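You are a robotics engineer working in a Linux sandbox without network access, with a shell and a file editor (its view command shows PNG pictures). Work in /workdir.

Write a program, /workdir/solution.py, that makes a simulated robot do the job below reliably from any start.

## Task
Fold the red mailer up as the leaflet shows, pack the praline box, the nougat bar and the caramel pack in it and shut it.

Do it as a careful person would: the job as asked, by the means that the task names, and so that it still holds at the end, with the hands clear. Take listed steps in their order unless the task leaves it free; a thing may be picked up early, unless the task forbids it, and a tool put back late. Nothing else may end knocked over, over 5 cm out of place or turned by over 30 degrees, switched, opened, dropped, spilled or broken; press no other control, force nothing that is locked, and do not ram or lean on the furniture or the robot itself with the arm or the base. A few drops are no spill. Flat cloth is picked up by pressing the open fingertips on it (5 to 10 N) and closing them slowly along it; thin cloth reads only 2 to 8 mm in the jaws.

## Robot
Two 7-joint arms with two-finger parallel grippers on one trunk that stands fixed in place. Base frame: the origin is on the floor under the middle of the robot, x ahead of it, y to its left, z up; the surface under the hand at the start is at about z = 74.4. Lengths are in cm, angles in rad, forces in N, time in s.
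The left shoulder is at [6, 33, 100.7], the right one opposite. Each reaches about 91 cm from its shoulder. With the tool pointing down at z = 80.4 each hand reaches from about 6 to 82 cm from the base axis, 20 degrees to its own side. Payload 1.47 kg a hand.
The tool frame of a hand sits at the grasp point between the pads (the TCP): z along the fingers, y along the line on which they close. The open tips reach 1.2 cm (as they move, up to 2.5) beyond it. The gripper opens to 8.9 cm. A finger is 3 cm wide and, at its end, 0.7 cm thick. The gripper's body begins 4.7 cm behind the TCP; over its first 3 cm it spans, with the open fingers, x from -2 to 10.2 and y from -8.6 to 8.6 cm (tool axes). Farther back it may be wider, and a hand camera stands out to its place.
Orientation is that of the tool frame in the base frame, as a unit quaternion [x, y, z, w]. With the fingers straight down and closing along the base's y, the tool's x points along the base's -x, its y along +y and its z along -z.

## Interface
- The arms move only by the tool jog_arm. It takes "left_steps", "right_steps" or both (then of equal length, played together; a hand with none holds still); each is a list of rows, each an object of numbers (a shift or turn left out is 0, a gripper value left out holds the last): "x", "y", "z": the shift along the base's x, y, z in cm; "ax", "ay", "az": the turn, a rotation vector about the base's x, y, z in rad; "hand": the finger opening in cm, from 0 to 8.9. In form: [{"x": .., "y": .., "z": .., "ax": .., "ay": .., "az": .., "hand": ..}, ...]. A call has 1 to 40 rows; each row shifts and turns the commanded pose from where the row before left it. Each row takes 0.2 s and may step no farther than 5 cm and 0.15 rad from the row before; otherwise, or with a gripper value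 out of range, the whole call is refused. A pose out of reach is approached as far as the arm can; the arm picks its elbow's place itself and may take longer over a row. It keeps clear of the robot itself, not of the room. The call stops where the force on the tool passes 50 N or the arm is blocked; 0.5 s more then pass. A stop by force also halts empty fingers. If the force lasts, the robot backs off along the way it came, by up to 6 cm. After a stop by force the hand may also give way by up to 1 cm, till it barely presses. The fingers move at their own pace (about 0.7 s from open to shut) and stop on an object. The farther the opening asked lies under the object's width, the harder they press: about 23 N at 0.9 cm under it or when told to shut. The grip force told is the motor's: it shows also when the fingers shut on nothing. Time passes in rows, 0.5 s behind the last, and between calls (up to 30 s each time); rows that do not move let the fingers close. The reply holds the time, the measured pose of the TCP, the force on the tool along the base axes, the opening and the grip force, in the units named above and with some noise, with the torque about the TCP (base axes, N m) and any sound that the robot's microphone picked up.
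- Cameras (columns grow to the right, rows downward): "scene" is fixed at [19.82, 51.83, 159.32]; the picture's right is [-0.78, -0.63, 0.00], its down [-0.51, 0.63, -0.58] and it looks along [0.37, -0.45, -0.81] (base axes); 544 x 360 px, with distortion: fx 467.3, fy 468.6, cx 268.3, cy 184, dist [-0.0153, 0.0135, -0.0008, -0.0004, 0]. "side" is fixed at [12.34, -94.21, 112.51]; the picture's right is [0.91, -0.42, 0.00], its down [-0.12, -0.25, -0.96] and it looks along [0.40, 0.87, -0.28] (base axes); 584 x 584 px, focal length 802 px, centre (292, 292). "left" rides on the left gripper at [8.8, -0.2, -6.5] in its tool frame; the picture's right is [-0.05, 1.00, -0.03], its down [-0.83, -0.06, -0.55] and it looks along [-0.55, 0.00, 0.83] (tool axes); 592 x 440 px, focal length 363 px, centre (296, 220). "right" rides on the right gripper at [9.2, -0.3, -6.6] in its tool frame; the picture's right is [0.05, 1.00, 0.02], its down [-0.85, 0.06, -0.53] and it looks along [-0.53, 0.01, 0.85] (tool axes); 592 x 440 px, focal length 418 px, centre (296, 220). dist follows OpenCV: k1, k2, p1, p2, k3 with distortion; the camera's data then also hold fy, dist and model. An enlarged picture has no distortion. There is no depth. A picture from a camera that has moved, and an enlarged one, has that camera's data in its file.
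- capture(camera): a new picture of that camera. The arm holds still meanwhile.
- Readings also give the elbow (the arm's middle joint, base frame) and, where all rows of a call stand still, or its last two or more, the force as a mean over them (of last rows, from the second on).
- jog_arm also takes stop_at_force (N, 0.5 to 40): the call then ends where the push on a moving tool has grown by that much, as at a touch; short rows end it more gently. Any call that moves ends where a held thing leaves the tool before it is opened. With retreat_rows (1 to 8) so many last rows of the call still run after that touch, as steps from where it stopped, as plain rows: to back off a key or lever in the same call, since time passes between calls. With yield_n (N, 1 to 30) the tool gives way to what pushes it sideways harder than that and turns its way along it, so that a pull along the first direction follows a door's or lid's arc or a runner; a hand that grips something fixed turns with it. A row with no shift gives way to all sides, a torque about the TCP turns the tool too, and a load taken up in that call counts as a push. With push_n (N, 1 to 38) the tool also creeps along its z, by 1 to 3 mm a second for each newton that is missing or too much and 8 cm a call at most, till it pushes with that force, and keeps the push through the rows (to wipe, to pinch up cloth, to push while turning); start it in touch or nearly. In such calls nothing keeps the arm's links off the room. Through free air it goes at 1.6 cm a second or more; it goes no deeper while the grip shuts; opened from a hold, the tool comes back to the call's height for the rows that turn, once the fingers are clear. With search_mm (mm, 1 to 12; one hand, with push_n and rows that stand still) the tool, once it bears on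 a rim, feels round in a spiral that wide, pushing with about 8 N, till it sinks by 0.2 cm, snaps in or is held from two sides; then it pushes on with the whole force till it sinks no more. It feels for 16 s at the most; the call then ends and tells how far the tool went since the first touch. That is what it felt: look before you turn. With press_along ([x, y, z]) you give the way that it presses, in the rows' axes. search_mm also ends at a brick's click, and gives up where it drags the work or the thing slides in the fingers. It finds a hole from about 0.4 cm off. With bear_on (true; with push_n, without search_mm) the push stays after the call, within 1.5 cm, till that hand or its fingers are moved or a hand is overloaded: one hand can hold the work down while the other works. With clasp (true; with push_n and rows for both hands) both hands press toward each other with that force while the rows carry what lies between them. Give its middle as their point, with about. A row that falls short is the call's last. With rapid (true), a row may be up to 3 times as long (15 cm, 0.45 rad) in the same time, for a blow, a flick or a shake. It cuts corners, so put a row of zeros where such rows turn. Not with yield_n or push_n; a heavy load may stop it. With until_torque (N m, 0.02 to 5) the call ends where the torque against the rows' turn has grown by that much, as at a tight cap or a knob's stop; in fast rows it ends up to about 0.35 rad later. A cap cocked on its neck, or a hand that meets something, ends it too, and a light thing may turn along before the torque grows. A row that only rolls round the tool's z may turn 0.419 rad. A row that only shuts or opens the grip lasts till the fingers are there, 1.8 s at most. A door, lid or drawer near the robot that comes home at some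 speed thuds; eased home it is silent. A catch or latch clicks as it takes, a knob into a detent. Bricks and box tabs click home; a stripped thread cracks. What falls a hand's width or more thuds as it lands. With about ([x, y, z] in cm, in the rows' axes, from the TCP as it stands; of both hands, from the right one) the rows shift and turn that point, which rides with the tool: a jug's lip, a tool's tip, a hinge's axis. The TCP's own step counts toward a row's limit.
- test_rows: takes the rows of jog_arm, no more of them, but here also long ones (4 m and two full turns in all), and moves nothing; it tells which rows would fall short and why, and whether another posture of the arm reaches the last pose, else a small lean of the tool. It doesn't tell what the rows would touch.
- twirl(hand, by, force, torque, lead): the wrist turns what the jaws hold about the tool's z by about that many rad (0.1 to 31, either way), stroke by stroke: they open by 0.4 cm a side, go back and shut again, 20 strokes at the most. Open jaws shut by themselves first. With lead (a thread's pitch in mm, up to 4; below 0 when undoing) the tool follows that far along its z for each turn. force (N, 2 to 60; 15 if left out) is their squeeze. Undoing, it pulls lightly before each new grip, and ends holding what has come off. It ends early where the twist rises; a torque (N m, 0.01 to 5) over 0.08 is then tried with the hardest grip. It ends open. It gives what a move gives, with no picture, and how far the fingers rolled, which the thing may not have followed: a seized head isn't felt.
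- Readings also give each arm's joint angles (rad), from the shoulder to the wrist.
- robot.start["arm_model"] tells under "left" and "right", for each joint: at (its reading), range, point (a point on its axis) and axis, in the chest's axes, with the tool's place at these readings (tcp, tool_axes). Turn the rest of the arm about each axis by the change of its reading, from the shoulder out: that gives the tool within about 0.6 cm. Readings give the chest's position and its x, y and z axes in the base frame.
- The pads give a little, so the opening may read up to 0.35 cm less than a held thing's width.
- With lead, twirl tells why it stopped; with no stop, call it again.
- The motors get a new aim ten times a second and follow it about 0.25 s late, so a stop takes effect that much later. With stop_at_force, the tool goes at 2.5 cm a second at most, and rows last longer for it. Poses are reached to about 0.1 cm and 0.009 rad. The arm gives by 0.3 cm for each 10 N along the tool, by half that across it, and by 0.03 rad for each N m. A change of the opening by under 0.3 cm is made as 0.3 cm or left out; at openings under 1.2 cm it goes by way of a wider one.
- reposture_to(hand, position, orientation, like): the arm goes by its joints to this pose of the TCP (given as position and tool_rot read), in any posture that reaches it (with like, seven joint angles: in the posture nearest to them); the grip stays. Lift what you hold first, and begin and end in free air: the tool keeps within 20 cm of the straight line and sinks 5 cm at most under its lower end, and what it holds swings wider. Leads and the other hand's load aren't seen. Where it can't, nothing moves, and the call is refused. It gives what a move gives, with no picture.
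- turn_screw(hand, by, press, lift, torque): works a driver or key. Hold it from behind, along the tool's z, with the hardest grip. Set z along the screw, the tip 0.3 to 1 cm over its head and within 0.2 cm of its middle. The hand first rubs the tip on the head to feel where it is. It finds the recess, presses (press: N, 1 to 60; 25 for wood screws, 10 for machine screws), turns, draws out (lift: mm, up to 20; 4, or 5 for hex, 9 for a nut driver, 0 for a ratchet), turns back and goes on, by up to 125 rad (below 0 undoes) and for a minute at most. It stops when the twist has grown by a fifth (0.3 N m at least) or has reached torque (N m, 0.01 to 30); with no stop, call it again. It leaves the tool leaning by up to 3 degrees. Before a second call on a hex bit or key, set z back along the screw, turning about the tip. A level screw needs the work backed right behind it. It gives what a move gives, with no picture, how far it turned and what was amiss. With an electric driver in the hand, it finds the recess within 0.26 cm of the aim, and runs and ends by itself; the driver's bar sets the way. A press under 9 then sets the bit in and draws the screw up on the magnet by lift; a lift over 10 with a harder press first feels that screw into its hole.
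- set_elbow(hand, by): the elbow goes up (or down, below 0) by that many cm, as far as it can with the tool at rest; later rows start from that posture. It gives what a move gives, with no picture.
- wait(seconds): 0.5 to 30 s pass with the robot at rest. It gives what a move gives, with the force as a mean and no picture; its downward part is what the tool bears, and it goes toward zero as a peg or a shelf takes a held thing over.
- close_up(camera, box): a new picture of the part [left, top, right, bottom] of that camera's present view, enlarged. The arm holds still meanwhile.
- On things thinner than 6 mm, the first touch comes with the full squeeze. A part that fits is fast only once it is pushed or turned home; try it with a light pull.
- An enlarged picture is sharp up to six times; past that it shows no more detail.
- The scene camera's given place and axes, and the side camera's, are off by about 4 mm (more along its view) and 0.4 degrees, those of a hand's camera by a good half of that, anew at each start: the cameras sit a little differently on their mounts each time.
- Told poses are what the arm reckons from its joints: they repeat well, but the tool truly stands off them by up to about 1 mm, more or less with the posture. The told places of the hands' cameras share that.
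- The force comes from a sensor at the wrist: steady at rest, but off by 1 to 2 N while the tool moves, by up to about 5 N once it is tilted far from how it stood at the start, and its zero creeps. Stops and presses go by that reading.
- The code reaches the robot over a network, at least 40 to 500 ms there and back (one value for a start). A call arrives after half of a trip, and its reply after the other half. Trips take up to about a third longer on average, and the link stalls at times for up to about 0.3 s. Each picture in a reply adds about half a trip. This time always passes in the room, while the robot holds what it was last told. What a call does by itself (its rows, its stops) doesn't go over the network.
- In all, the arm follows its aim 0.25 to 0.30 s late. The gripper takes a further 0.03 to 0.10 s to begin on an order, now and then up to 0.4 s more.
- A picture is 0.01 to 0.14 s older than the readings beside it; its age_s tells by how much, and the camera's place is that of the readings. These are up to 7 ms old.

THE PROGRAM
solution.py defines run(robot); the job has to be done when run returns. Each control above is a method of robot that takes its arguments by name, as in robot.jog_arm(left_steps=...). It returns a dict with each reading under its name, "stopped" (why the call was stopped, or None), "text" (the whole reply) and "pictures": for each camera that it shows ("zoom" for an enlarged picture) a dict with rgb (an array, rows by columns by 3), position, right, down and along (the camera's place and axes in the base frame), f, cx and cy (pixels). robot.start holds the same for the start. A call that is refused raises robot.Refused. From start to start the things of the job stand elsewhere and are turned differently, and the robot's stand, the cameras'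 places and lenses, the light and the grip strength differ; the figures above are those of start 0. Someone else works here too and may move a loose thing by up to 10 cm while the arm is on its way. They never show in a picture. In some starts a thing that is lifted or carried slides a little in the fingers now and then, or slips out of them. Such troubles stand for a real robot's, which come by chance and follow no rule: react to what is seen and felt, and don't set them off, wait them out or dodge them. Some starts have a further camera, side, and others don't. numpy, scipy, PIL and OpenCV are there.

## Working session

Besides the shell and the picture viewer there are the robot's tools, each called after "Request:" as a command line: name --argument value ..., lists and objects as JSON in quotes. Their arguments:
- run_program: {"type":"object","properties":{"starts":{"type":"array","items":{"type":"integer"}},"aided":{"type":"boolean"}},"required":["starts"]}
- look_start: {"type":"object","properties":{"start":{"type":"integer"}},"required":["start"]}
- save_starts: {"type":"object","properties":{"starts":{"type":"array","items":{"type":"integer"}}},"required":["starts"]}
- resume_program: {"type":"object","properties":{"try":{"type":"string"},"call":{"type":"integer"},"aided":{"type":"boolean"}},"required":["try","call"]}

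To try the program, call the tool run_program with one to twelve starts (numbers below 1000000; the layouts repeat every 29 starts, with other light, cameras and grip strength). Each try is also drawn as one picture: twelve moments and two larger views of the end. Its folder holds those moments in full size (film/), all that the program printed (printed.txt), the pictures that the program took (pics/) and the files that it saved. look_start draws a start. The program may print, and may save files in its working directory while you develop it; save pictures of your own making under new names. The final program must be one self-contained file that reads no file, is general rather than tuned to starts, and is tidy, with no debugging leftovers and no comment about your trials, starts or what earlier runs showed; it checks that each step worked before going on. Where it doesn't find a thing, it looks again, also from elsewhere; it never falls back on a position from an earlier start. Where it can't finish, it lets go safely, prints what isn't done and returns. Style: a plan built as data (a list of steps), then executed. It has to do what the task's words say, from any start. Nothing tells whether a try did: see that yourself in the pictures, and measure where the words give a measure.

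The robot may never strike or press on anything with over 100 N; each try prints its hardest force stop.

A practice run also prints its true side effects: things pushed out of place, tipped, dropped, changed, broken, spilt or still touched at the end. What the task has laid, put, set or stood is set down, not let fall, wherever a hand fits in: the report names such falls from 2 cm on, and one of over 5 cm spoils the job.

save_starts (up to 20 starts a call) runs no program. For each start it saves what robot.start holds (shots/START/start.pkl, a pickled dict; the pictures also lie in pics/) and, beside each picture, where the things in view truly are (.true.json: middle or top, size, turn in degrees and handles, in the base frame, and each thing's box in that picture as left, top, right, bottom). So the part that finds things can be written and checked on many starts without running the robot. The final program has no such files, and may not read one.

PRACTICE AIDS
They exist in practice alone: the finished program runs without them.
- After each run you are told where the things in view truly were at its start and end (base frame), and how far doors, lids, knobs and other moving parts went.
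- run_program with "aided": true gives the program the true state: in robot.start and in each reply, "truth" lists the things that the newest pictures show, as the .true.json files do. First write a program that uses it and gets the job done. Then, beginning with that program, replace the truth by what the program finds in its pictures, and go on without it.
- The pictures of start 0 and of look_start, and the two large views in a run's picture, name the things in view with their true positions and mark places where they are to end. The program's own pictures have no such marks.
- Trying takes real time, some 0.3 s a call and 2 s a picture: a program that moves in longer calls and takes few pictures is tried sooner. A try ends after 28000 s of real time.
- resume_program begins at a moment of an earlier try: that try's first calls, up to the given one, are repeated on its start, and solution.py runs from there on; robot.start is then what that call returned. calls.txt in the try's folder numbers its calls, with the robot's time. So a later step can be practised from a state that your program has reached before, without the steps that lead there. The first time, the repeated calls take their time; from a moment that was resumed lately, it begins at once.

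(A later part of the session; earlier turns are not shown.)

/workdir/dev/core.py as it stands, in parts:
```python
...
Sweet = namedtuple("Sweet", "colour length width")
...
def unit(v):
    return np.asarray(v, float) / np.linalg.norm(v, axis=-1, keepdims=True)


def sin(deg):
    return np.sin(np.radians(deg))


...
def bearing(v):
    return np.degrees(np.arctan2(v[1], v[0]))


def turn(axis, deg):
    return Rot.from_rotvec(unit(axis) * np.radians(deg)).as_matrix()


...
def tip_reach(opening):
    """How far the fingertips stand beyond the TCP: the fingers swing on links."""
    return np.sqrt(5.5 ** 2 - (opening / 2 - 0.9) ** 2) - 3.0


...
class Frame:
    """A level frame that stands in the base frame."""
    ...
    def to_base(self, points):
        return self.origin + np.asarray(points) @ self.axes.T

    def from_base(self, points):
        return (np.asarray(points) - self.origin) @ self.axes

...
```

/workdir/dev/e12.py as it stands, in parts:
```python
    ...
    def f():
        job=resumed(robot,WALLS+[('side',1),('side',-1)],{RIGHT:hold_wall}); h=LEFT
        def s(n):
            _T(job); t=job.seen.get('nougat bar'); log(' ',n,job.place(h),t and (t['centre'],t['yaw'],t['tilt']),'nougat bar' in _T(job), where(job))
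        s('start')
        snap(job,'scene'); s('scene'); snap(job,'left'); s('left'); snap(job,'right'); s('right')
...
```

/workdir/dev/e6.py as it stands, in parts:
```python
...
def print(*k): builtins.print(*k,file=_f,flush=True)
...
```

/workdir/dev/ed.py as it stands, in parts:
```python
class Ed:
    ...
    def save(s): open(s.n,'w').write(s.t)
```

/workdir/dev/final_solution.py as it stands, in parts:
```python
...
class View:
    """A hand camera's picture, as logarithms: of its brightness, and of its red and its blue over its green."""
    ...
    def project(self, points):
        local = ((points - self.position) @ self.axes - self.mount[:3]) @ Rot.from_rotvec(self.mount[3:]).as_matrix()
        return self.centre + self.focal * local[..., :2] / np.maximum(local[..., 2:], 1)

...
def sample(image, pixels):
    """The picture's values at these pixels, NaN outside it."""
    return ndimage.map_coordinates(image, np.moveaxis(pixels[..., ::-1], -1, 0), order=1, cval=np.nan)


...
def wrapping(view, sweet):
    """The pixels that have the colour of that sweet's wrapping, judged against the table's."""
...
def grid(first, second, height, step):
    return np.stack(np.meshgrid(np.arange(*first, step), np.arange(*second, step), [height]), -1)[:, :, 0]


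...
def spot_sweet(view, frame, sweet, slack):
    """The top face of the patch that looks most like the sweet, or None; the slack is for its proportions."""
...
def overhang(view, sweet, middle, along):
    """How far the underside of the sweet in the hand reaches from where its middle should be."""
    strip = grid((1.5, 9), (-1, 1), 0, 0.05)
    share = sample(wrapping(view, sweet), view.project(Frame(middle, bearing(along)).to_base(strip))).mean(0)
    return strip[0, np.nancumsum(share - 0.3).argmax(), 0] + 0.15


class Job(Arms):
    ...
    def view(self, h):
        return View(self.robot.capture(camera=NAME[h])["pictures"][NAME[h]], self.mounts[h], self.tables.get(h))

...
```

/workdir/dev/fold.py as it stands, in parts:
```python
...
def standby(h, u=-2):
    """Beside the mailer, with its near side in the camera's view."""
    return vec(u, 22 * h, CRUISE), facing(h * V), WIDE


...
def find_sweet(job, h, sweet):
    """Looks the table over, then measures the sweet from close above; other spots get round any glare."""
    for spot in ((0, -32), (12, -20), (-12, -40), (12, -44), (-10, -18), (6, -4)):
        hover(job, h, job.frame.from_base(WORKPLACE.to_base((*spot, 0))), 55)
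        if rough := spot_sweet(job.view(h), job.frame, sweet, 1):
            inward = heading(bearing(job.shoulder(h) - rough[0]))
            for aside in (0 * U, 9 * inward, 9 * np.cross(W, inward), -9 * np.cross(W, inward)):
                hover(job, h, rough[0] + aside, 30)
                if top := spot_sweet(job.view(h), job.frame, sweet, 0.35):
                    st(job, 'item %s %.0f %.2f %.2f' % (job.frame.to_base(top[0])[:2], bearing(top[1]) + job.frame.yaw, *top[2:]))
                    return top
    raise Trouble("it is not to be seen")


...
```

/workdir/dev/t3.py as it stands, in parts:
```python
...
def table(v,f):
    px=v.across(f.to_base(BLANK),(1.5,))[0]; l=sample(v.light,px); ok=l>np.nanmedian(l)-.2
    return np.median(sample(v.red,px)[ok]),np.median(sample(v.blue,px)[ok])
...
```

```bash
cd /workdir && cat runs/084_start66/log.txt | cut -c1-200; ls runs/082_start66/pics | sed -n 1,400p | grep png | tr '\n' ' '
```

```text
  start [ 3.91  4.3  14.33] ([51.6, 9.6, 77.1], 89.0, 0) True [0.  0.  0.1] 0/0
   ! 2 close_up ['3.29 times; it has an f, cx and cy of its own'] [] None None [([52.7, 10.0], -90.0)]
  scene [ 3.91  4.3  14.33] ([51.6, 9.6, 77.1], 89.0, 0) True [0.  0.  0.1] 0/0
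  left [ 3.91  4.3  14.33] ([51.6, 9.6, 77.1], 89.0, 0) True [0.  0.  0.1] 0/0
  right [ 3.91  4.3  14.33] ([51.6, 9.6, 77.1], 89.0, 0) True [0.  0.  0.1] 0/0
STATE {'mounts': {1: [-0.1113, 0.1503, -0.2769, 0.0043, 0.0012, -0.0019], -1: [0.1957, 0.2676, -0.3785, -0.0034, -0.0032, 0.0018]}, 'tables': {1: [0.16, -0.5], -1: [0.34, -0.56]}, 'z': np.float64(74.4
000_left.png 000_right.png 000_scene.png 000_side.png 007_left.png 011_left.png 014_left.png 018_right.png 022_right.png 028_right.png 038_right.png 040_right.png 085_left.png 094_left.png 136_right.png 144_right.png 158_right.png 159_right.png 172_right.png 177_left.png 185_left.png 198_left.png 199_left.png 211_left.png 214_left.png 240_right.png 295_left.png 296_right.png 306_right.png 331_left.png 390_right.png 391_right.png 392_right.png 393_right.png 396_right.png 400_right.png 409_right.png 410_left.png 421_right.png 422_right.png 423_right.png 424_right.png 427_right.png 431_right.png 437_side.png 438_scene.png 444_right.png 445_right.png 448_right.png 452_right.png 457_right.png 465_right.png 466_left.png 476_right.png 477_right.png 478_right.png 479_right.png 480_left.png 485_left.png 497_left.png 503_right.png 508_right.png 520_right.png 526_right.png 533_right.png 566_left.png 567_right.png 568_right.png 569_side.png 570_scene.png 571_right.png 578_right.png 610_left.png 611_right.png 612_right.png 613_side.png 614_scene.png 615_right.png 622_right.png 654_left.png 655_right.png 656_right.png 657_side.png 658_scene.png 659_right.png 666_right.png 698_left.png 699_right.png 700_right.png 701_side.png 702_scene.png 
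```

Request:
resume_program --try "082_start66" --call 442 --aided true

```text
start 66: the program ran to its end; ended at 886 s after 4 calls; force stops 0; side effects: sweets box right side is still touched; sweets box right inner is still touched; sweets box left dust is still touched; picture: runs/085_start66/film.png
truly, at the start (base frame, cm): red mailer middle [51.7, 10.4, 74.6], turned -93.0 degrees; praline box middle [38.9, -9.1, 75.2], turned -106.0 degrees; red mailer inside top [52.1, 10.4, 74.7], turned -93.0 degrees; nougat bar middle [50.5, -26.7, 75.2], turned -151.0 degrees; caramel pack middle [65.0, -13.4, 75.3], turned 83.0 degrees; red mailer right inner wall middle [50.7, -9.9, 74.6], turned to 0.0 degrees (shut 90.0, open 0.0); red mailer front wall middle [42.3, 10.8, 74.6], turned to 0.0 degrees (shut 90.0, open 0.0); red mailer right wall top middle [50.9, -6.2, 74.6], turned to 0.0 degrees (shut 90.0, open 0.0); red mailer left front ear middle [43.0, 22.4, 74.6], turned to -0.0 degrees (shut 90.0, open 0.0); red mailer right front ear middle [41.9, -0.8, 74.6], turned to -0.0 degrees (shut 90.0, open 0.0); red mailer right outer wall middle [51.1, -2.4, 74.6], turned to -0.0 degrees (shut 90.0, open 0.0); red mailer left outer wall middle [52.2, 23.2, 74.6], turned to -0.0 degrees (shut 90.0, open 0.0); red mailer left wall top middle [52.4, 27.0, 74.6], turned to 0.0 degrees (shut 90.0, open 0.0); blue t-shirt middle [59.5, -53.4, 76.6], its own corners (two of the hem, then the upper outer ends) [[54.4, -55.7, 74.7], [59.9, -52.8, 74.6], [62.7, -59.5, 74.5], [55.1, -41.8, 74.6]], the middle of its top edge [64.0, -49.9, 74.6], 22% lying open; red mailer right back ear middle [60.3, -1.7, 74.6], turned to 0.0 degrees (shut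 90.0, open 0.0); red mailer back wall middle [61.0, 10.0, 74.6], turned to -0.0 degrees (shut 90.0, open 0.0)
truly, at the end (base frame, cm): red mailer middle [52.7, 10.0, 74.6], turned -90.0 degrees; praline box middle [53.1, 9.7, 75.5], turned 179.0 degrees; red mailer inside top [53.1, 10.0, 74.7], turned -90.0 degrees; nougat bar middle [51.6, 9.6, 77.1], turned 89.0 degrees; caramel pack middle [65.0, -13.4, 75.3], turned 83.0 degrees; red mailer right wall top middle [52.7, 1.0, 81.5], turned to 91.7 degrees (shut 90.0, open 0.0); red mailer left lid wing middle [58.9, 15.6, 87.2], turned to 169.2 degrees (shut 90.0, open 0.0); red mailer right front ear middle [49.4, 1.0, 77.9], turned to 89.6 degrees (shut 90.0, open 0.0); red mailer right inner wall middle [52.7, 1.3, 78.0], turned to 88.7 degrees (shut 90.0, open 0.0); red mailer right outer wall middle [52.7, 0.6, 78.0], turned to 89.9 degrees (shut 90.0, open 0.0); red mailer lid middle [59.4, 9.9, 87.2], turned to -4.2 degrees (shut 90.0, open 0.0); red mailer right back ear middle [56.0, 0.9, 77.9], turned to 89.6 degrees (shut 90.0, open 0.0); red mailer tuck flap middle [60.2, 9.9, 96.0], turned to -0.0 degrees (shut 90.0, open 0.0); red mailer left wall top middle [52.8, 19.0, 81.5], turned to 91.8 degrees (shut 90.0, open 0.0); red mailer front wall middle [46.8, 10.0, 78.0], turned to 89.7 degrees (shut 90.0, open 0.0); red mailer right lid wing middle [59.3, -0.9, 87.2], turned to -1.4 degrees (shut 90.0, open 0.0)
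truly, parts that move: red mailer right inner wall turns from 90 (shut) to 0 (open) degrees: 0 at the start, 0 to 88.7 on the way, 88.7 at the end; red mailer front wall turns from 90 (shut) to 0 (open) degrees: 0 at the start, 0 to 89.7 on the way, 89.7 at the end; red mailer right wall top turns from 90 (shut) to 0 (open) degrees: 0 at the start, 0 to 91.7 on the way, 91.7 at the end; red mailer left front ear turns from 90 (shut) to 0 (open) degrees: -0 at the start, -0 to -0 on the way, -0 at the end; red mailer right front ear turns from 90 (shut) to 0 (open) degrees: -0 at the start, -0 to 89.6 on the way, 89.6 at the end; red mailer right outer wall turns from 90 (shut) to 0 (open) degrees: -0 at the start, -0 to 90 on the way, 89.9 at the end; red mailer left outer wall turns from 90 (shut) to 0 (open) degrees: -0 at the start, -0 to -0 on the way, -0 at the end; red mailer left wall top turns from 90 (shut) to 0 (open) degrees: 0 at the start, 0 to 91.8 on the way, 91.8 at the end
```

Request:
resume_program --try "082_start66" --call 443 --aided true

```text
start 66: the program ran to its end; ended at 889 s after 4 calls; force stops 0; side effects: sweets box right side is still touched; sweets box right inner is still touched; picture: runs/086_start66/film.png
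truly, at the start (base frame, cm): red mailer middle [51.7, 10.4, 74.6], turned -93.0 degrees; praline box middle [38.9, -9.1, 75.2], turned -106.0 degrees; red mailer inside top [52.1, 10.4, 74.7], turned -93.0 degrees; nougat bar middle [50.5, -26.7, 75.2], turned -151.0 degrees; caramel pack middle [65.0, -13.4, 75.3], turned 83.0 degrees; red mailer right inner wall middle [50.7, -9.9, 74.6], turned to 0.0 degrees (shut 90.0, open 0.0); red mailer front wall middle [42.3, 10.8, 74.6], turned to 0.0 degrees (shut 90.0, open 0.0); red mailer right wall top middle [50.9, -6.2, 74.6], turned to 0.0 degrees (shut 90.0, open 0.0); red mailer left front ear middle [43.0, 22.4, 74.6], turned to -0.0 degrees (shut 90.0, open 0.0); red mailer right front ear middle [41.9, -0.8, 74.6], turned to -0.0 degrees (shut 90.0, open 0.0); red mailer right outer wall middle [51.1, -2.4, 74.6], turned to -0.0 degrees (shut 90.0, open 0.0); red mailer left outer wall middle [52.2, 23.2, 74.6], turned to -0.0 degrees (shut 90.0, open 0.0); red mailer left wall top middle [52.4, 27.0, 74.6], turned to 0.0 degrees (shut 90.0, open 0.0); blue t-shirt middle [59.5, -53.4, 76.6], its own corners (two of the hem, then the upper outer ends) [[54.4, -55.7, 74.7], [59.9, -52.8, 74.6], [62.7, -59.5, 74.5], [55.1, -41.8, 74.6]], the middle of its top edge [64.0, -49.9, 74.6], 22% lying open; red mailer right back ear middle [60.3, -1.7, 74.6], turned to 0.0 degrees (shut 90.0, open 0.0); red mailer back wall middle [61.0, 10.0, 74.6], turned to -0.0 degrees (shut 90.0, open 0.0)
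truly, at the end (base frame, cm): red mailer middle [52.7, 10.0, 74.6], turned -90.0 degrees; praline box middle [53.0, 9.5, 75.5], turned 179.0 degrees; nougat bar middle [51.5, 12.5, 77.1], turned 102.0 degrees; caramel pack middle [65.0, -13.4, 75.3], turned 83.0 degrees; red mailer right wall top middle [52.6, 1.0, 81.5], turned to 91.7 degrees (shut 90.0, open 0.0); red mailer right front ear middle [49.4, 1.0, 77.9], turned to 89.6 degrees (shut 90.0, open 0.0); red mailer right inner wall middle [52.6, 1.3, 78.0], turned to 88.7 degrees (shut 90.0, open 0.0); red mailer right outer wall middle [52.6, 0.7, 78.0], turned to 89.9 degrees (shut 90.0, open 0.0); red mailer left lid wing middle [56.4, 17.7, 87.3], turned to 101.3 degrees (shut 90.0, open 0.0); red mailer right back ear middle [56.0, 1.0, 77.9], turned to 89.6 degrees (shut 90.0, open 0.0); red mailer left wall top middle [52.7, 19.0, 81.5], turned to 91.8 degrees (shut 90.0, open 0.0); red mailer front wall middle [46.7, 10.0, 78.0], turned to 89.7 degrees (shut 90.0, open 0.0); red mailer right lid wing middle [58.9, -0.8, 87.2], turned to -1.4 degrees (shut 90.0, open 0.0); red mailer left outer wall middle [52.7, 19.4, 78.0], turned to 89.6 degrees (shut 90.0, open 0.0); red mailer left inner wall middle [52.7, 18.7, 78.0], turned to 87.6 degrees (shut 90.0, open 0.0); red mailer back wall middle [58.6, 10.0, 78.0], turned to 89.2 degrees (shut 90.0, open 0.0)
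truly, parts that move: red mailer right inner wall turns from 90 (shut) to 0 (open) degrees: 0 at the start, 0 to 88.7 on the way, 88.7 at the end; red mailer front wall turns from 90 (shut) to 0 (open) degrees: 0 at the start, 0 to 89.7 on the way, 89.7 at the end; red mailer right wall top turns from 90 (shut) to 0 (open) degrees: 0 at the start, 0 to 91.7 on the way, 91.7 at the end; red mailer left front ear turns from 90 (shut) to 0 (open) degrees: -0 at the start, -0 to -0 on the way, -0 at the end; red mailer right front ear turns from 90 (shut) to 0 (open) degrees: -0 at the start, -0 to 89.6 on the way, 89.6 at the end; red mailer right outer wall turns from 90 (shut) to 0 (open) degrees: -0 at the start, -0 to 90 on the way, 89.9 at the end; red mailer left outer wall turns from 90 (shut) to 0 (open) degrees: -0 at the start, -0 to 89.6 on the way, 89.6 at the end; red mailer left wall top turns from 90 (shut) to 0 (open) degrees: 0 at the start, 0 to 91.8 on the way, 91.8 at the end
```

```bash
cd /workdir && cat dev/tile.py; cat > /tmp/h.py <<'E'
import sys,os,glob,pickle,collections; sys.path.insert(0,'/workdir/dev'); os.chdir('/tmp')
exec(''.join(open('/workdir/dev/%s.py'%n).read() for n in('core','see','fold')))
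from PIL import Image
np.set_printoptions(precision=2,suppress=True,linewidth=200)
SW={'praline box':Sweet('blue',10,5.4),'nougat bar':Sweet('yellow',11,3.5),'caramel pack':Sweet('green',8.6,4.6)}
K=pickle.load(open('/tmp/keep.pkl','rb'))
def vw(p): return View(p['pic'],p['mounts'][p['h']].copy(),p['tables'][p['h']])
def held(p):
    n=p['step'][9:]; t=p['truth'][n]; pos,ax=p['tool']; al=unit(ax[:,0]*(1,1,0)); lean=np.degrees(np.arcsin(abs(ax[2,0])))
    mid=pos+tip_reach(t['size'][1])*ax[:,2]-(.5+1.25*sin(lean))*W
    return n,mid,al,(t['centre']-mid)@al+t['size'][0]/2
def sheet(ims,cols,name='/tmp/a.png'):
    ims=list(ims)+[ims[0]*0]*(-len(ims)%cols)
    Image.fromarray(np.vstack([np.hstack(ims[i:i+cols]) for i in range(0,len(ims),cols)])).save(name)
E
cat > /tmp/c2.py <<'E'
exec(open('/tmp/h.py').read())
ims=collections.defaultdict(list); E=collections.defaultdict(list)
for p in K:
    if p['carry']:
        n,mid,al,true=held(p); v=vw(p)
        E[n].append(overhang(v,SW[n],mid,al)-true)
        px=v.project(Frame(mid,bearing(al)).to_base(grid((0,10),(-2,2),0,.08)))
        im=np.stack([np.nan_to_num(sample(p['pic']['rgb'][...,c].astype(np.float32),px)) for c in range(3)],-1)
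        ims[n].append(np.rot90((255*(im/255)**.6).astype(np.uint8)))
for n in E: print(n,np.sort(E[n]))
sheet(sum([(v+[v[0]*0]*40)[:38] for v in ims.values()],[]),38)
E
python3 /tmp/c2.py
```

```text
import numpy as np
from PIL import Image,ImageDraw
def tile(ims,w=320,nc=5,names=None,out='/tmp/m.png',gamma=1):
    ims=[Image.fromarray(np.asarray(i,np.uint8)).convert('RGB') for i in ims]
    ims=[i.resize((w,int(w*i.height/i.width)),Image.BILINEAR) for i in ims]; h=max(i.height for i in ims)
    nc=min(nc,len(ims)); M=Image.new('RGB',(nc*w,(len(ims)+nc-1)//nc*h))
    for k,i in enumerate(ims):
        i=i.point(lambda v:int(255*(v/255)**gamma)); ImageDraw.Draw(i).text((3,3),str(names[k] if names else k),fill='yellow'); M.paste(i,(k%nc*w,k//nc*h))
    M.save(out)
praline box [-0.35 -0.22 -0.22 -0.2  -0.17 -0.16 -0.14 -0.11 -0.11 -0.11 -0.1  -0.1  -0.09 -0.08 -0.06 -0.06 -0.05 -0.05 -0.05 -0.04 -0.04 -0.03 -0.03 -0.02 -0.01 -0.01  0.01  0.02  0.03  0.04  0.05  0.05  0.06
  0.12  0.33  0.45]
nougat bar [-3.75 -3.71 -3.71 -3.64 -0.12 -0.1  -0.1  -0.09 -0.08 -0.07 -0.06 -0.06 -0.06 -0.04 -0.04 -0.02 -0.01 -0.01 -0.01 -0.   -0.    0.    0.01  0.01  0.01  0.01  0.03  0.03  0.04  0.07  0.08  0.09  0.1
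  0.1   0.12  0.18  0.25  0.3 ]
caramel pack [-0.17 -0.16 -0.12 -0.11 -0.11 -0.09 -0.09 -0.07 -0.07 -0.07 -0.07 -0.06 -0.06 -0.04 -0.04 -0.04 -0.04 -0.03 -0.01 -0.01 -0.    0.    0.    0.    0.01  0.04  0.04  0.04  0.07  0.09  0.09  0.11  0.15]
```

View /tmp/a.png

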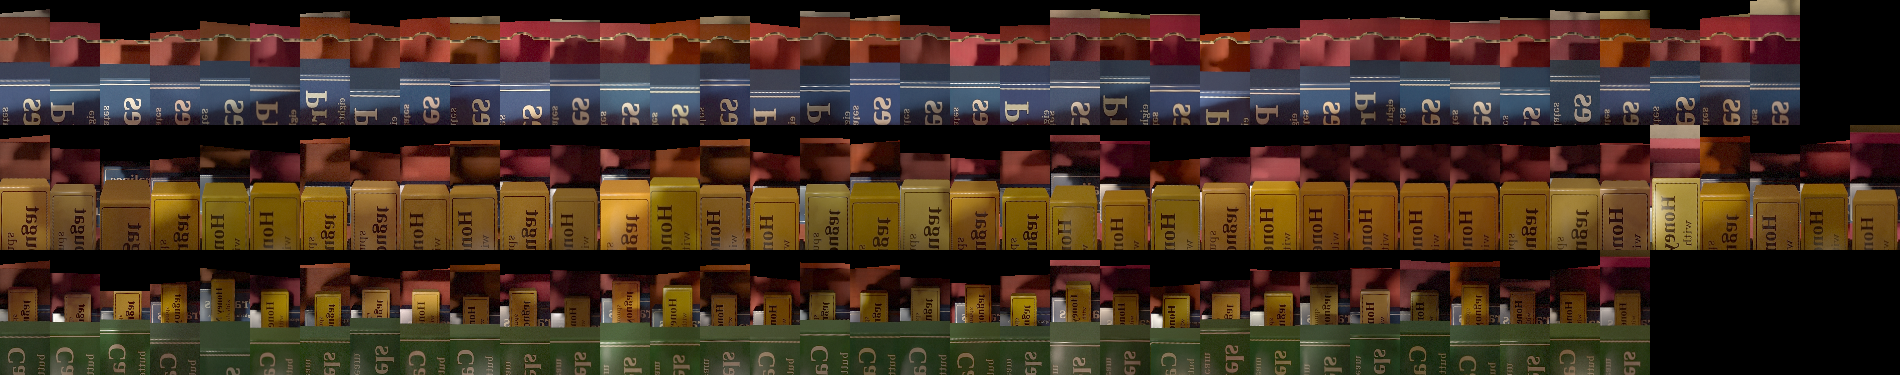

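```bash
cd /workdir && grep -h "item" runs/082_start66/log.txt | cut -c1-150; cat >> /tmp/h.py <<'E'
def perturb(p,rng,s=1):
    im=p['pic']['rgb'].astype(np.float32)/255; g=im@np.array([.3,.59,.11],np.float32)
    im=g[...,None]+(im-g[...,None])*np.exp(rng.uniform(-.25,.2)*s)
    im=np.clip(im*np.exp(rng.uniform(-.08,.08,3)*s+rng.uniform(-.35,.15)*s),0,1)
    im=im*255+rng.normal(0,rng.uniform(0,3)*s,im.shape)
    return dict(p,pic=dict(p['pic'],rgb=np.clip(im,0,255).astype(np.uint8)))
E
cat > /tmp/c3.py <<'E'
exec(open('/tmp/h.py').read())
def over2(view, middle, along, thr, wl, lo=1.0, hi=2.6):
    strip = grid((lo, 9), (-1.2, 1.2), 0, 0.05)
    pixels = view.project(Frame(middle, bearing(along)).to_base(strip))
    colours = np.stack([np.median(sample(image, pixels), 0) for image in (view.red, view.blue, wl*view.light)], 1)
    unlike = np.linalg.norm(colours - np.median(colours[strip[0, :, 0] < hi], 0), axis=1)
    return strip[0, np.cumsum((unlike < thr) - 0.5).argmax(), 0] + 0.15
rng=np.random.default_rng(0)
D=[]
for p in K:
    if p['carry']:
        n,mid,al,true=held(p)
        for k in range(5): D.append((n,vw(perturb(p,rng) if k else p),mid,al,true,k))
def rep(tag,f):
    print(tag,end=' ')
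    for name in SW:
        e=np.array([f(n,v,mid,al)-true for n,v,mid,al,true,k in D if n==name])
        print('| bad %d/%d'%((abs(e[::5])>.6).sum(),(abs(e)>.6).sum()),np.percentile(e,[0,5,50,95,100]),end=' ')
    print()
rep('old',lambda n,v,m,a:overhang(v,SW[n],m,a))
for thr in(.25,.35,.45):
    for wl in(0,.25): rep('%.2f %.2f'%(thr,wl),lambda n,v,m,a:over2(v,m,a,thr,wl))
E
python3 /tmp/c3.py
```

```text
  item [ 38.39 -10.62] 72 9.82 5.31 true [38.4, -10.5, 75.2] -108.0 [9.9, 5.3]  [0.  0.3 0.1] 0/0 
  item [ 50.52 -26.86] 29 11.08 3.84 true [50.5, -26.7, 75.2] -151.0 [10.9, 3.4]  [0.  0.3 0.1] 0/0 
  item [ 50.56 -26.94] 29 10.99 3.51 true [50.6, -26.8, 75.2] -151.0 [10.9, 3.4]  [0.  0.2 0.1] 0/0 bash: 12425 Killed                     python3 /tmp/c3.py
```

```bash
cd /workdir && free -m | head -2; cat /sys/fs/cgroup/memory.max 2>/dev/null; python3 - <<'E'
import pickle
K=pickle.load(open('/tmp/keep.pkl','rb'))
for tag,f in dict(held=lambda p:p['carry'],find=lambda p:p['step'].startswith('find'),pack=lambda p:p['step'].startswith('pack') and not p['carry']).items():
    pickle.dump([p for p in K if f(p)],open('/tmp/k_%s.pkl'%tag,'wb'))
E
rm /tmp/keep.pkl; sed -i "s#^K=pickle.*#def load(t): return pickle.load(open('/tmp/k_%s.pkl'%t,'rb'))#" /tmp/h.py
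cat > /tmp/c3.py <<'E'
exec(open('/tmp/h.py').read())
def over2(view, middle, along, thr, wl, lo=1.0, hi=2.6):
    strip = grid((lo, 9), (-1.2, 1.2), 0, 0.05)
    pixels = view.project(Frame(middle, bearing(along)).to_base(strip))
    colours = np.stack([np.median(sample(image, pixels), 0) for image in (view.red, view.blue, wl*view.light)], 1)
    unlike = np.linalg.norm(colours - np.median(colours[strip[0, :, 0] < hi], 0), axis=1)
    return strip[0, np.cumsum((unlike < thr) - 0.5).argmax(), 0] + 0.15
rng=np.random.default_rng(0)
F={'old':lambda n,v,m,a:overhang(v,SW[n],m,a)}
for thr in(.25,.35,.45):
    for wl in(0,.25): F['%.2f %.2f'%(thr,wl)]=lambda n,v,m,a,thr=thr,wl=wl:over2(v,m,a,thr,wl)
E=collections.defaultdict(list)
for p in load('held'):
    n,mid,al,true=held(p)
    for k in range(5):
        v=vw(perturb(p,rng) if k else p)
        for t,f in F.items(): E[t,n].append(f(n,v,mid,al)-true)
for t in F:
    print(t,end=' ')
    for name in SW:
        e=np.array(E[t,name])
        print('| bad %d/%d'%((abs(e[::5])>.6).sum(),(abs(e)>.6).sum()),np.percentile(e,[0,5,50,95,100]),end=' ')
    print()
E
python3 /tmp/c3.py
```

```text
               total        used        free      shared  buff/cache   available
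Mem:            3984         290        3789          13          55        3693
old | bad 0/0 [-0.35 -0.22 -0.05  0.33  0.45] | bad 4/37 [-4.15 -3.84 -0.02  0.19  0.3 ] | bad 0/0 [-0.17 -0.14 -0.04  0.11  0.15] 
0.25 0.00 | bad 9/36 [-3.52 -2.87 -0.11  0.07  0.45] | bad 12/75 [-3.18 -2.74 -0.1   0.15  0.3 ] | bad 1/12 [-1.89 -0.94 -0.06  0.09  0.11] 
0.25 0.25 | bad 14/54 [-3.52 -2.97 -0.16  0.01  0.33] | bad 13/78 [-3.18 -2.77 -0.11  0.13  0.3 ] | bad 2/16 [-1.89 -1.37 -0.06  0.08  0.1 ] 
0.35 0.00 | bad 0/4 [-2.76 -0.28 -0.08  0.33  0.45] | bad 7/39 [-3.   -2.59 -0.04  0.18  0.3 ] | bad 1/2 [-1.39 -0.14 -0.04  0.09  0.11] 
0.35 0.25 | bad 2/8 [-3.52 -0.35 -0.09  0.33  0.45] | bad 8/45 [-3.   -2.59 -0.04  0.18  0.3 ] | bad 1/3 [-1.39 -0.14 -0.04  0.09  0.11] 
0.45 0.00 | bad 0/0 [-0.35 -0.25 -0.05  0.33  0.45] | bad 4/22 [-2.95 -1.74  0.    0.19  2.15] | bad 0/0 [-0.14 -0.12 -0.01  0.11  0.15] 
0.45 0.25 | bad 0/0 [-0.35 -0.25 -0.05  0.33  0.45] | bad 4/23 [-2.95 -2.32 -0.01  0.18  0.3 ] | bad 0/0 [-0.14 -0.12 -0.01  0.11  0.15] 
```

```bash
cd /workdir && cat > /tmp/c3.py <<'E'
exec(open('/tmp/h.py').read())
def over2(view, middle, along, thr, sh=0.3):
    strip = grid((1, 9), (-1.2, 1.2), 0, 0.05)
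    pixels = view.project(Frame(middle, bearing(along)).to_base(strip))
    red, blue = sample(view.red, pixels), sample(view.blue, pixels)
    near = strip[..., 0] < 3.5
    own = np.median(red[near]) + 1j * np.median(blue[near])
    like = np.abs((red + 1j * blue) / own - 1) < thr
    return strip[0, np.cumsum(like.mean(0) - sh).argmax(), 0] + 0.15
def over3(view, middle, along, thr, sh=0.3):
    strip = grid((1, 9), (-1.2, 1.2), 0, 0.05)
    pixels = view.project(Frame(middle, bearing(along)).to_base(strip))
    colours = np.dstack([sample(view.red, pixels), sample(view.blue, pixels)*.6])
    like = np.linalg.norm(colours - np.median(colours[strip[..., 0] < 3.5], 0), axis=2) < thr
    return strip[0, np.cumsum(like.mean(0) - sh).argmax(), 0] + 0.15
def over4(view,sweet,middle,along,k):
    strip = grid((1.5, 9), (-1, 1), 0, 0.05)
    m=wrapping(view, sweet)
    if sweet.colour=='yellow': m=((view.blue<-.3)&(view.red<-k*view.blue)|(m>0)).astype(np.float32)
    share = sample(m, view.project(Frame(middle, bearing(along)).to_base(strip))).mean(0)
    return strip[0, np.nancumsum(share - 0.3).argmax(), 0] + 0.15
rng=np.random.default_rng(0)
F={}
for thr in(.3,.4,.5): F['c%.2f'%(thr)]=lambda n,v,m,a,thr=thr:over2(v,m,a,thr)
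for thr in(.2,.25,.3,.35): F['e%.2f'%(thr)]=lambda n,v,m,a,thr=thr:over3(v,m,a,thr)
for k in(.7,.9,1.1): F['k%.2f'%(k)]=lambda n,v,m,a,k=k:over4(v,SW[n],m,a,k)
E=collections.defaultdict(list)
for p in load('held'):
    n,mid,al,true=held(p)
    for k in range(5):
        v=vw(perturb(p,rng) if k else p)
        for t,f in F.items(): E[t,n].append(f(n,v,mid,al)-true)
for t in F:
    print(t,end=' ')
    for name in SW:
        e=np.array(E[t,name])
        print('| bad %d/%d'%((abs(e[::5])>.6).sum(),(abs(e)>.6).sum()),np.percentile(e,[0,5,50,95,100]),end=' ')
    print()
E
python3 /tmp/c3.py
```

```text
c0.30 | bad 20/94 [-4.07 -3.65 -1.14 -0.02  0.28] | bad 0/2 [-2.47 -0.14 -0.01  0.19  0.3 ] | bad 0/0 [-0.17 -0.15 -0.04  0.09  0.1 ] 
c0.40 | bad 13/46 [-3.85 -2.07 -0.16  0.28  0.4 ] | bad 0/0 [-0.14 -0.12  0.01  0.19  0.3 ] | bad 0/0 [-0.17 -0.14 -0.04  0.1   0.11] 
c0.50 | bad 4/20 [-3.85 -1.41 -0.1   0.28  0.4 ] | bad 2/8 [-0.14 -0.1   0.01  0.3   3.59] | bad 0/0 [-0.14 -0.12 -0.04  0.11  0.15] 
e0.20 | bad 4/15 [-2.4  -1.15 -0.1   0.33  0.45] | bad 4/26 [-3.1  -1.24 -0.04  0.18  0.3 ] | bad 0/0 [-0.17 -0.14 -0.05  0.09  0.1 ] 
e0.25 | bad 1/4 [-1.4  -0.4  -0.09  0.33  0.45] | bad 1/12 [-2.97 -0.73 -0.01  0.19  0.3 ] | bad 0/0 [-0.17 -0.14 -0.04  0.09  0.11] 
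e0.30 | bad 1/1 [-1.3  -0.27 -0.08  0.33  0.45] | bad 0/3 [-2.52 -0.14  0.01  0.19  0.3 ] | bad 0/0 [-0.17 -0.12 -0.04  0.09  0.15] 
e0.35 | bad 0/0 [-0.35 -0.25 -0.05  0.33  0.45] | bad 0/2 [-2.42 -0.13  0.01  0.2   3.25] | bad 0/0 [-0.14 -0.12 -0.02  0.1   0.15] 
k0.70 | bad 0/0 [-0.35 -0.22 -0.05  0.33  0.45] | bad 0/2 [-3.99 -0.1   0.01  0.22  0.3 ] | bad 0/0 [-0.17 -0.14 -0.04  0.11  0.15] 
k0.90 | bad 0/0 [-0.35 -0.22 -0.05  0.33  0.45] | bad 0/2 [-3.99 -0.1   0.01  0.22  0.3 ] | bad 0/0 [-0.17 -0.14 -0.04  0.11  0.15] 
k1.10 | bad 0/0 [-0.35 -0.22 -0.05  0.33  0.45] | bad 0/1 [-3.99 -0.1   0.01  0.22  0.35] | bad 0/0 [-0.17 -0.14 -0.04  0.11  0.15] 
```

```bash
cd /workdir && cat > /tmp/c3.py <<'E'
exec(open('/tmp/h.py').read())
def over3(view, middle, along, half, thrs):
    strip = grid((1, 9), (-1.2, 1.2), 0, 0.05)
    pixels = view.project(Frame(middle, bearing(along)).to_base(strip))
    colours = np.dstack([sample(view.red, pixels), sample(view.blue, pixels)*.6])
    unlike = np.linalg.norm(colours - np.median(colours[strip[..., 0] < 3.5], 0), axis=2)
    return half+min((strip[0, np.cumsum(np.mean(unlike<t,0) - .3).argmax(), 0] + 0.17-half for t in thrs),key=abs)
rng=np.random.default_rng(0)
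E=collections.defaultdict(list)
for p in load('held'):
    n,mid,al,true=held(p)
    for k in range(5):
        v=vw(perturb(p,rng) if k else p); s=rng.uniform(-1.5,1.5)*(k>2)
        for t in((.3,.4),(.27,.35,.45)): E[t,n].append(over3(v,mid+s*al,al,SW[n].length/2,t)-true+s)
for (t,n),e in sorted(E.items()):
    e=np.array(e); print(t,n,'| bad %d/%d'%((abs(e[::5])>.6).sum(),(abs(e)>.6).sum()),np.percentile(e,[0,5,50,95,100]))
R=collections.defaultdict(list)
for p in load('pack'):
    F=Frame(*p['frame'])
    if np.linalg.norm(F.from_base(p['tool'][0])-standby(-1)[0])>3 or p['pic']['along'][2]<-.99: continue
    n=p['step'][9:]; t=p['truth'].get(n); inbox=bool(t and np.linalg.norm((t['centre']-F.origin)[:2])<6)
    z={'p':.3,'n':1.9,'c':3.5}[n[0]]
    for k in range(3):
        v=vw(perturb(p,rng) if k else p); px=v.project(F.to_base(grid((-5,4),(-3,8),z+1.6,.2))); m=wrapping(v,SW[n])
        R[n,inbox,k>0].append([np.mean(sample(x,px)>.5) for x in(m,m*(v.light<5.4))])
for k in sorted(R): print(k,len(R[k]),*np.percentile(R[k],[0,2,10,50,90,98,100],axis=0).T)
E
python3 /tmp/c3.py
```

```text
(0.27, 0.35, 0.45) caramel pack | bad 0/2 [-1.16 -0.1   0.01  0.13  0.18]
(0.27, 0.35, 0.45) nougat bar | bad 0/7 [-2.78 -0.12  0.03  0.22  0.61]
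(0.27, 0.35, 0.45) praline box | bad 0/1 [-2.52 -0.23 -0.04  0.35  0.49]
(0.3, 0.4) caramel pack | bad 0/1 [-1.11 -0.09  0.    0.13  0.17]
(0.3, 0.4) nougat bar | bad 0/8 [-2.89 -0.12  0.03  0.22  2.51]
(0.3, 0.4) praline box | bad 0/1 [-2.47 -0.23 -0.04  0.35  0.49]
('caramel pack', False, False) 80 [0.   0.   0.   0.   0.   0.01 0.08] [0. 0. 0. 0. 0. 0. 0.]
('caramel pack', False, True) 160 [0.   0.   0.   0.   0.01 0.07 0.15] [0.   0.   0.   0.   0.01 0.04 0.15]
('caramel pack', True, False) 66 [0.24 0.25 0.27 0.32 0.36 0.39 0.4 ] [0.24 0.25 0.27 0.32 0.36 0.39 0.4 ]
('caramel pack', True, True) 132 [0.17 0.22 0.26 0.31 0.37 0.39 0.42] [0.17 0.22 0.25 0.31 0.37 0.39 0.42]
('nougat bar', False, False) 86 [0. 0. 0. 0. 0. 0. 0.] [0. 0. 0. 0. 0. 0. 0.]
('nougat bar', False, True) 172 [0. 0. 0. 0. 0. 0. 0.] [0. 0. 0. 0. 0. 0. 0.]
('nougat bar', True, False) 68 [0.22 0.22 0.26 0.3  0.35 0.36 0.36] [0.1  0.12 0.22 0.29 0.34 0.36 0.36]
('nougat bar', True, True) 136 [0.02 0.11 0.24 0.29 0.34 0.36 0.37] [0.02 0.1  0.21 0.29 0.34 0.36 0.37]
('praline box', False, False) 82 [0. 0. 0. 0. 0. 0. 0.] [0. 0. 0. 0. 0. 0. 0.]
('praline box', False, True) 164 [0. 0. 0. 0. 0. 0. 0.] [0. 0. 0. 0. 0. 0. 0.]
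('praline box', True, False) 72 [0.38 0.38 0.41 0.45 0.5  0.51 0.52] [0.38 0.38 0.4  0.44 0.49 0.51 0.51]
('praline box', True, True) 144 [0.31 0.36 0.38 0.44 0.5  0.51 0.53] [0.31 0.35 0.38 0.44 0.49 0.51 0.53]
```

```bash
cd /workdir && cat dev/ed.py | head -20; python3 - <<'E'
import sys; sys.path.insert(0,'dev')
from ed import Ed
e=Ed('see')
e.rep('''def wrapping(view, sweet):
    """The pixels that have the colour of that sweet's wrapping, judged against the table's."""
    red, blue = view.red - view.table[0], view.blue - view.table[1]
    bright = np.maximum(view.light - np.percentile(view.light, 70), 0)
    return {"blue": (blue - red > 0.3) & (view.blue > -0.17) & (view.red < 0.3),
            "green": (red < -0.16) & (view.red < 0.03) & (view.blue < -0.15),
            "yellow": (0.6 * bright - blue > 0.33) & (view.blue < -0.45) & (np.abs(view.red - 0.27) < 0.33),
            }[sweet.colour].astype(np.float32)
''','''def wrapping(view, sweet, on_table=False):
    """The pixels that have the colour of that sweet's wrapping; on the table, yellow has to outdo the wood."""
    red, blue = view.red - view.table[0], view.blue - view.table[1]
    bright = np.maximum(view.light - np.percentile(view.light, 70), 0)
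    vivid = (0.6 * bright - blue > 0.33) & (view.blue < -0.45) & (np.abs(view.red - 0.27) < 0.33)
    return {"blue": (blue - red > 0.3) & (view.blue > -0.17) & (view.red < 0.3),
            "green": (red < -0.16) & (view.red < 0.03) & (view.blue < -0.15) & (on_table | (view.light < 5.4)),
            "yellow": vivid if on_table else (view.blue < -0.3) & (view.red < -1.1 * view.blue),
            }[sweet.colour].astype(np.float32)
''')
e.rep("mask = (sample(wrapping(view, sweet), view","mask = (sample(wrapping(view, sweet, True), view")
e.save()
E
cat > /tmp/c3.py <<'E'
exec(open('/tmp/h.py').read())
rng=np.random.default_rng(0)
E=collections.defaultdict(list)
for p in load('held'):
    n,mid,al,true=held(p)
    for k in range(5):
        v=vw(perturb(p,rng) if k else p); s=rng.uniform(-1.5,1.5)*(k>2)
        E[n].append(overhang(v,SW[n],mid+s*al,al)-true+s)
for n,e in sorted(E.items()):
    e=np.array(e); print(n,'| bad %d/%d'%((abs(e[::5])>.6).sum(),(abs(e)>.6).sum()),np.percentile(e,[0,5,50,95,100]))
R=collections.defaultdict(list); S=collections.defaultdict(list); miss=collections.defaultdict(list); sizes=collections.defaultdict(set)
for p in load('pack'):
    F=Frame(*p['frame'])
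    n=p['step'][9:]; t=p['truth'].get(n); inbox=bool(t and np.linalg.norm((t['centre']-F.origin)[:2])<6)
    if p['pic']['along'][2]<-.99:
        close=p['pic']['position'][2]-F.origin[2]<40; sizes[n].add(tuple(t['size']))
        for k in range(3):
            v=vw(perturb(p,rng,.6) if k else p)
            if k: v0=vw(p); ok=(abs(v0.red-v0.table[0])<.1)&(abs(v0.blue-v0.table[1])<.15)&(v0.light>4); v.table=(v0.table[0]+np.median((v.red-v0.red)[ok]),v0.table[1]+np.median((v.blue-v0.blue)[ok]))
            px=v.project(np.array(t['centre'])+np.array([(5,5,0),(5,-5,0),(-5,5,0),(-5,-5,0)])); vis=(px>0).all() and (px<(592,330)).all()
            r=spot_sweet(v,F,SW[n],.35 if close else 1)
            if vis: miss[n,close,k>0].append(None if r else p['run'][:3]+p['run'][9:])
            if r and close: d=turn(W,-t['yaw'])@(F.to_base(r[0])-t['centre']); S[n,k>0].append([d[0],d[1],r[2]-t['size'][0],r[3]-t['size'][1],r[2]*SW[n].width/SW[n].length-t['size'][1]])
        continue
    if np.linalg.norm(F.from_base(p['tool'][0])-standby(-1)[0])>3: continue
    z={'p':.3,'n':1.9,'c':3.5}[n[0]]
    for k in range(3):
        v=vw(perturb(p,rng) if k else p); px=v.project(F.to_base(grid((-5,4),(-3,8),z+1.6,.2))); m=wrapping(v,SW[n])
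        R[n,inbox,k>0].append(np.mean(sample(m,px)>.5))
for k in sorted(R):
    if k[0][0]!='p': print(k,len(R[k]),np.percentile(R[k],[0,2,10,50,90,98,100],axis=0))
for k in sorted(miss): print(k,len(miss[k]),[m for m in miss[k] if m])
for k in sorted(S): print(k,*np.percentile(S[k],[0,50,100],axis=0).T)
for n in sizes: print(n,sorted(sizes[n]))
E
python3 /tmp/c3.py
```

```text
class Ed:
    def __init__(s,n): s.n='/workdir/dev/%s.py'%n; s.t=open(s.n).read()
    def rep(s,a,b):
        assert s.t.count(a)==1,(s.t.count(a),a)
        s.t=s.t.replace(a,b)
    def between(s,a,b,new):
        i=s.t.index(a); j=s.t.index(b,i) if b else len(s.t); s.t=s.t[:i]+new+s.t[j:]
    def save(s): open(s.n,'w').write(s.t)
caramel pack | bad 0/0 [-0.17 -0.14 -0.03  0.11  0.15]
nougat bar | bad 0/0 [-0.13 -0.1   0.01  0.21  0.35]
praline box | bad 0/0 [-0.35 -0.22 -0.05  0.32  0.47]
('caramel pack', False, False) 80 [0. 0. 0. 0. 0. 0. 0.]
('caramel pack', False, True) 160 [0.   0.   0.   0.   0.01 0.05 0.12]
('caramel pack', True, False) 66 [0.24 0.25 0.27 0.32 0.36 0.39 0.4 ]
('caramel pack', True, True) 132 [0.13 0.19 0.26 0.32 0.37 0.38 0.39]
('nougat bar', False, False) 86 [0.   0.   0.   0.   0.   0.13 0.37]
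('nougat bar', False, True) 172 [0.   0.   0.   0.   0.01 0.34 0.38]
('nougat bar', True, False) 68 [0.29 0.29 0.3  0.33 0.37 0.53 0.56]
('nougat bar', True, True) 136 [0.26 0.28 0.29 0.33 0.38 0.53 0.59]
('caramel pack', np.False_, False) 31 ['07839', '07863']
('caramel pack', np.False_, True) 62 ['07838', '07839', '07839', '07863', '07863', '07870']
('caramel pack', np.True_, False) 29 ['07870', '08264']
('caramel pack', np.True_, True) 58 ['07632', '07632', '07641', '07641', '07643', '07870', '07870', '08261', '08264', '08264']
('nougat bar', np.False_, False) 40 ['07638', '07838', '07867', '07867', '07867', '07867', '08272', '08296', '08299']
('nougat bar', np.False_, True) 80 ['07031', '07637', '07638', '07638', '07838', '07838', '07867', '07867', '07867', '07867', '07867', '07867', '07867', '07867', '08272', '08272', '08296', '08296', '08299', '08299']
('nougat bar', np.True_, False) 38 ['07031', '07130', '07640', '07859', '07860', '08266', '08272']
('nougat bar', np.True_, True) 76 ['07031', '07031', '07129', '07130', '07130', '07640', '07640', '07839', '07859', '07859', '07860', '07860', '08266', '08266', '08266', '08272', '08272', '08272']
('praline box', np.False_, False) 34 ['07133', '07637']
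('praline box', np.False_, True) 68 ['07637', '08294', '08294', '08294']
('praline box', np.True_, False) 33 ['07031']
('praline box', np.True_, True) 66 ['07031', '07637']
('caramel pack', False) [-0.29  0.02  0.19] [-0.13  0.01  0.17] [-0.47 -0.08  0.06] [-0.28 -0.02  0.12] [-0.32 -0.1  -0.01]
('caramel pack', True) [-0.32  0.02  0.2 ] [-0.14  0.01  0.19] [-0.51 -0.08  0.06] [-0.28 -0.03  0.08] [-0.33 -0.1  -0.01]
('nougat bar', False) [-0.31 -0.04  0.15] [-0.15 -0.01  0.18] [-0.75  0.04  0.23] [-0.22  0.11  0.44] [-0.17  0.1   0.15]
('nougat bar', True) [-0.3  -0.03  0.15] [-0.15  0.    0.19] [-0.85  0.04  0.25] [-0.15  0.12  0.31] [-0.2   0.09  0.15]
('praline box', False) [-0.14 -0.01  0.19] [-0.16  0.01  0.17] [-0.2  -0.03  0.12] [-0.12  0.02  0.14] [-0.05 -0.01  0.09]
('praline box', True) [-0.16 -0.    0.2 ] [-0.16  0.01  0.17] [-0.28 -0.04  0.11] [-0.18  0.01  0.16] [-0.09 -0.01  0.09]
praline box [(9.3, 5.0, 1.6), (9.3, 5.0, 1.7), (9.3, 5.0, 1.8), (9.5, 5.1, 1.8), (9.8, 5.3, 1.7), (9.9, 5.3, 1.6), (10.0, 5.4, 1.7), (10.1, 5.4, 1.6), (10.3, 5.5, 1.6), (10.6, 5.7, 1.7), (10.6, 5.8, 1.8)]
nougat bar [(10.3, 3.2, 1.5), (10.4, 3.2, 1.6), (10.4, 3.2, 1.7), (10.6, 3.3, 1.5), (10.6, 3.3, 1.6), (10.9, 3.4, 1.5), (10.9, 3.4, 1.7), (11.2, 3.5, 1.5), (11.2, 3.5, 1.7), (11.3, 3.5, 1.6), (11.7, 3.6, 1.6), (11.8, 3.6, 1.5)]
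caramel pack [(7.9, 4.3, 1.6), (8.1, 4.4, 1.6), (8.2, 4.4, 1.6), (8.2, 4.5, 1.5), (8.3, 4.5, 1.6), (8.4, 4.5, 1.5), (8.4, 4.5, 1.7), (8.4, 4.6, 1.7), (8.5, 4.6, 1.6), (8.5, 4.6, 1.7), (8.7, 4.7, 1.6), (8.9, 4.8, 1.6), (9.2, 5.0, 1.7)]
```

```bash
cd /workdir && python3 - <<'E'
import sys; sys.path.insert(0,'dev')
from ed import Ed
e=Ed('see')
e.rep('''            "yellow": vivid if on_table else (view.blue < -0.3) & (view.red < -1.1 * view.blue),
''','''            "yellow": vivid if on_table else vivid | (view.blue < -0.3) & (view.red < -0.7 * view.blue),
''')
e.save()
E
cat > /tmp/c4.py <<'E'
exec(open('/tmp/h.py').read())
ims=[];R=collections.defaultdict(list);seen=set()
for p in load('pack'):
    F=Frame(*p['frame'])
    n=p['step'][9:]; t=p['truth'].get(n); v=vw(p)
    if p['pic']['along'][2]<-.99:
        close=p['pic']['position'][2]-F.origin[2]<40
        px=v.project(np.array(t['centre'])+np.array([(5,5,0),(5,-5,0),(-5,5,0),(-5,-5,0)])); vis=(px>0).all() and (px<(592,330)).all()
        if vis and not spot_sweet(v,F,SW[n],.35 if close else 1) and (p['run'],n,close) not in seen:
            seen.add((p['run'],n,close))
            px=v.project(Frame(np.add(t['centre'],(0,0,.8)),t['yaw']).to_base(grid((-10,10),(-7,7),0,.11)))
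            im=np.stack([np.nan_to_num(sample(p['pic']['rgb'][...,c].astype(np.float32),px)) for c in range(3)],-1).astype(np.uint8)
            m=im.copy(); m[sample(wrapping(v,SW[n],True),px)>.5]=(255,0,255)
            o=np.vstack([im,m]); cv2.putText(o,p['run'][:3]+p['run'][9:]+' fc'[1+int(close)],(2,12),0,.45,(255,255,255)); ims.append(o)
    elif n[0]=='n' and np.linalg.norm(F.from_base(p['tool'][0])-standby(-1)[0])<3:
        R[bool(np.linalg.norm((t['centre']-F.origin)[:2])<6)].append(np.mean(sample(wrapping(v,SW[n]),v.project(F.to_base(grid((-5,4),(-3,8),3.5,.2))))>.5))
for k in R: print(k,np.percentile(R[k],[0,2,10,50,90,98,100]))
sheet(ims,10)
E
python3 /tmp/c4.py
```

```text
False [0.   0.   0.   0.   0.   0.02 0.05]
True [0.27 0.27 0.29 0.32 0.36 0.38 0.39]
```

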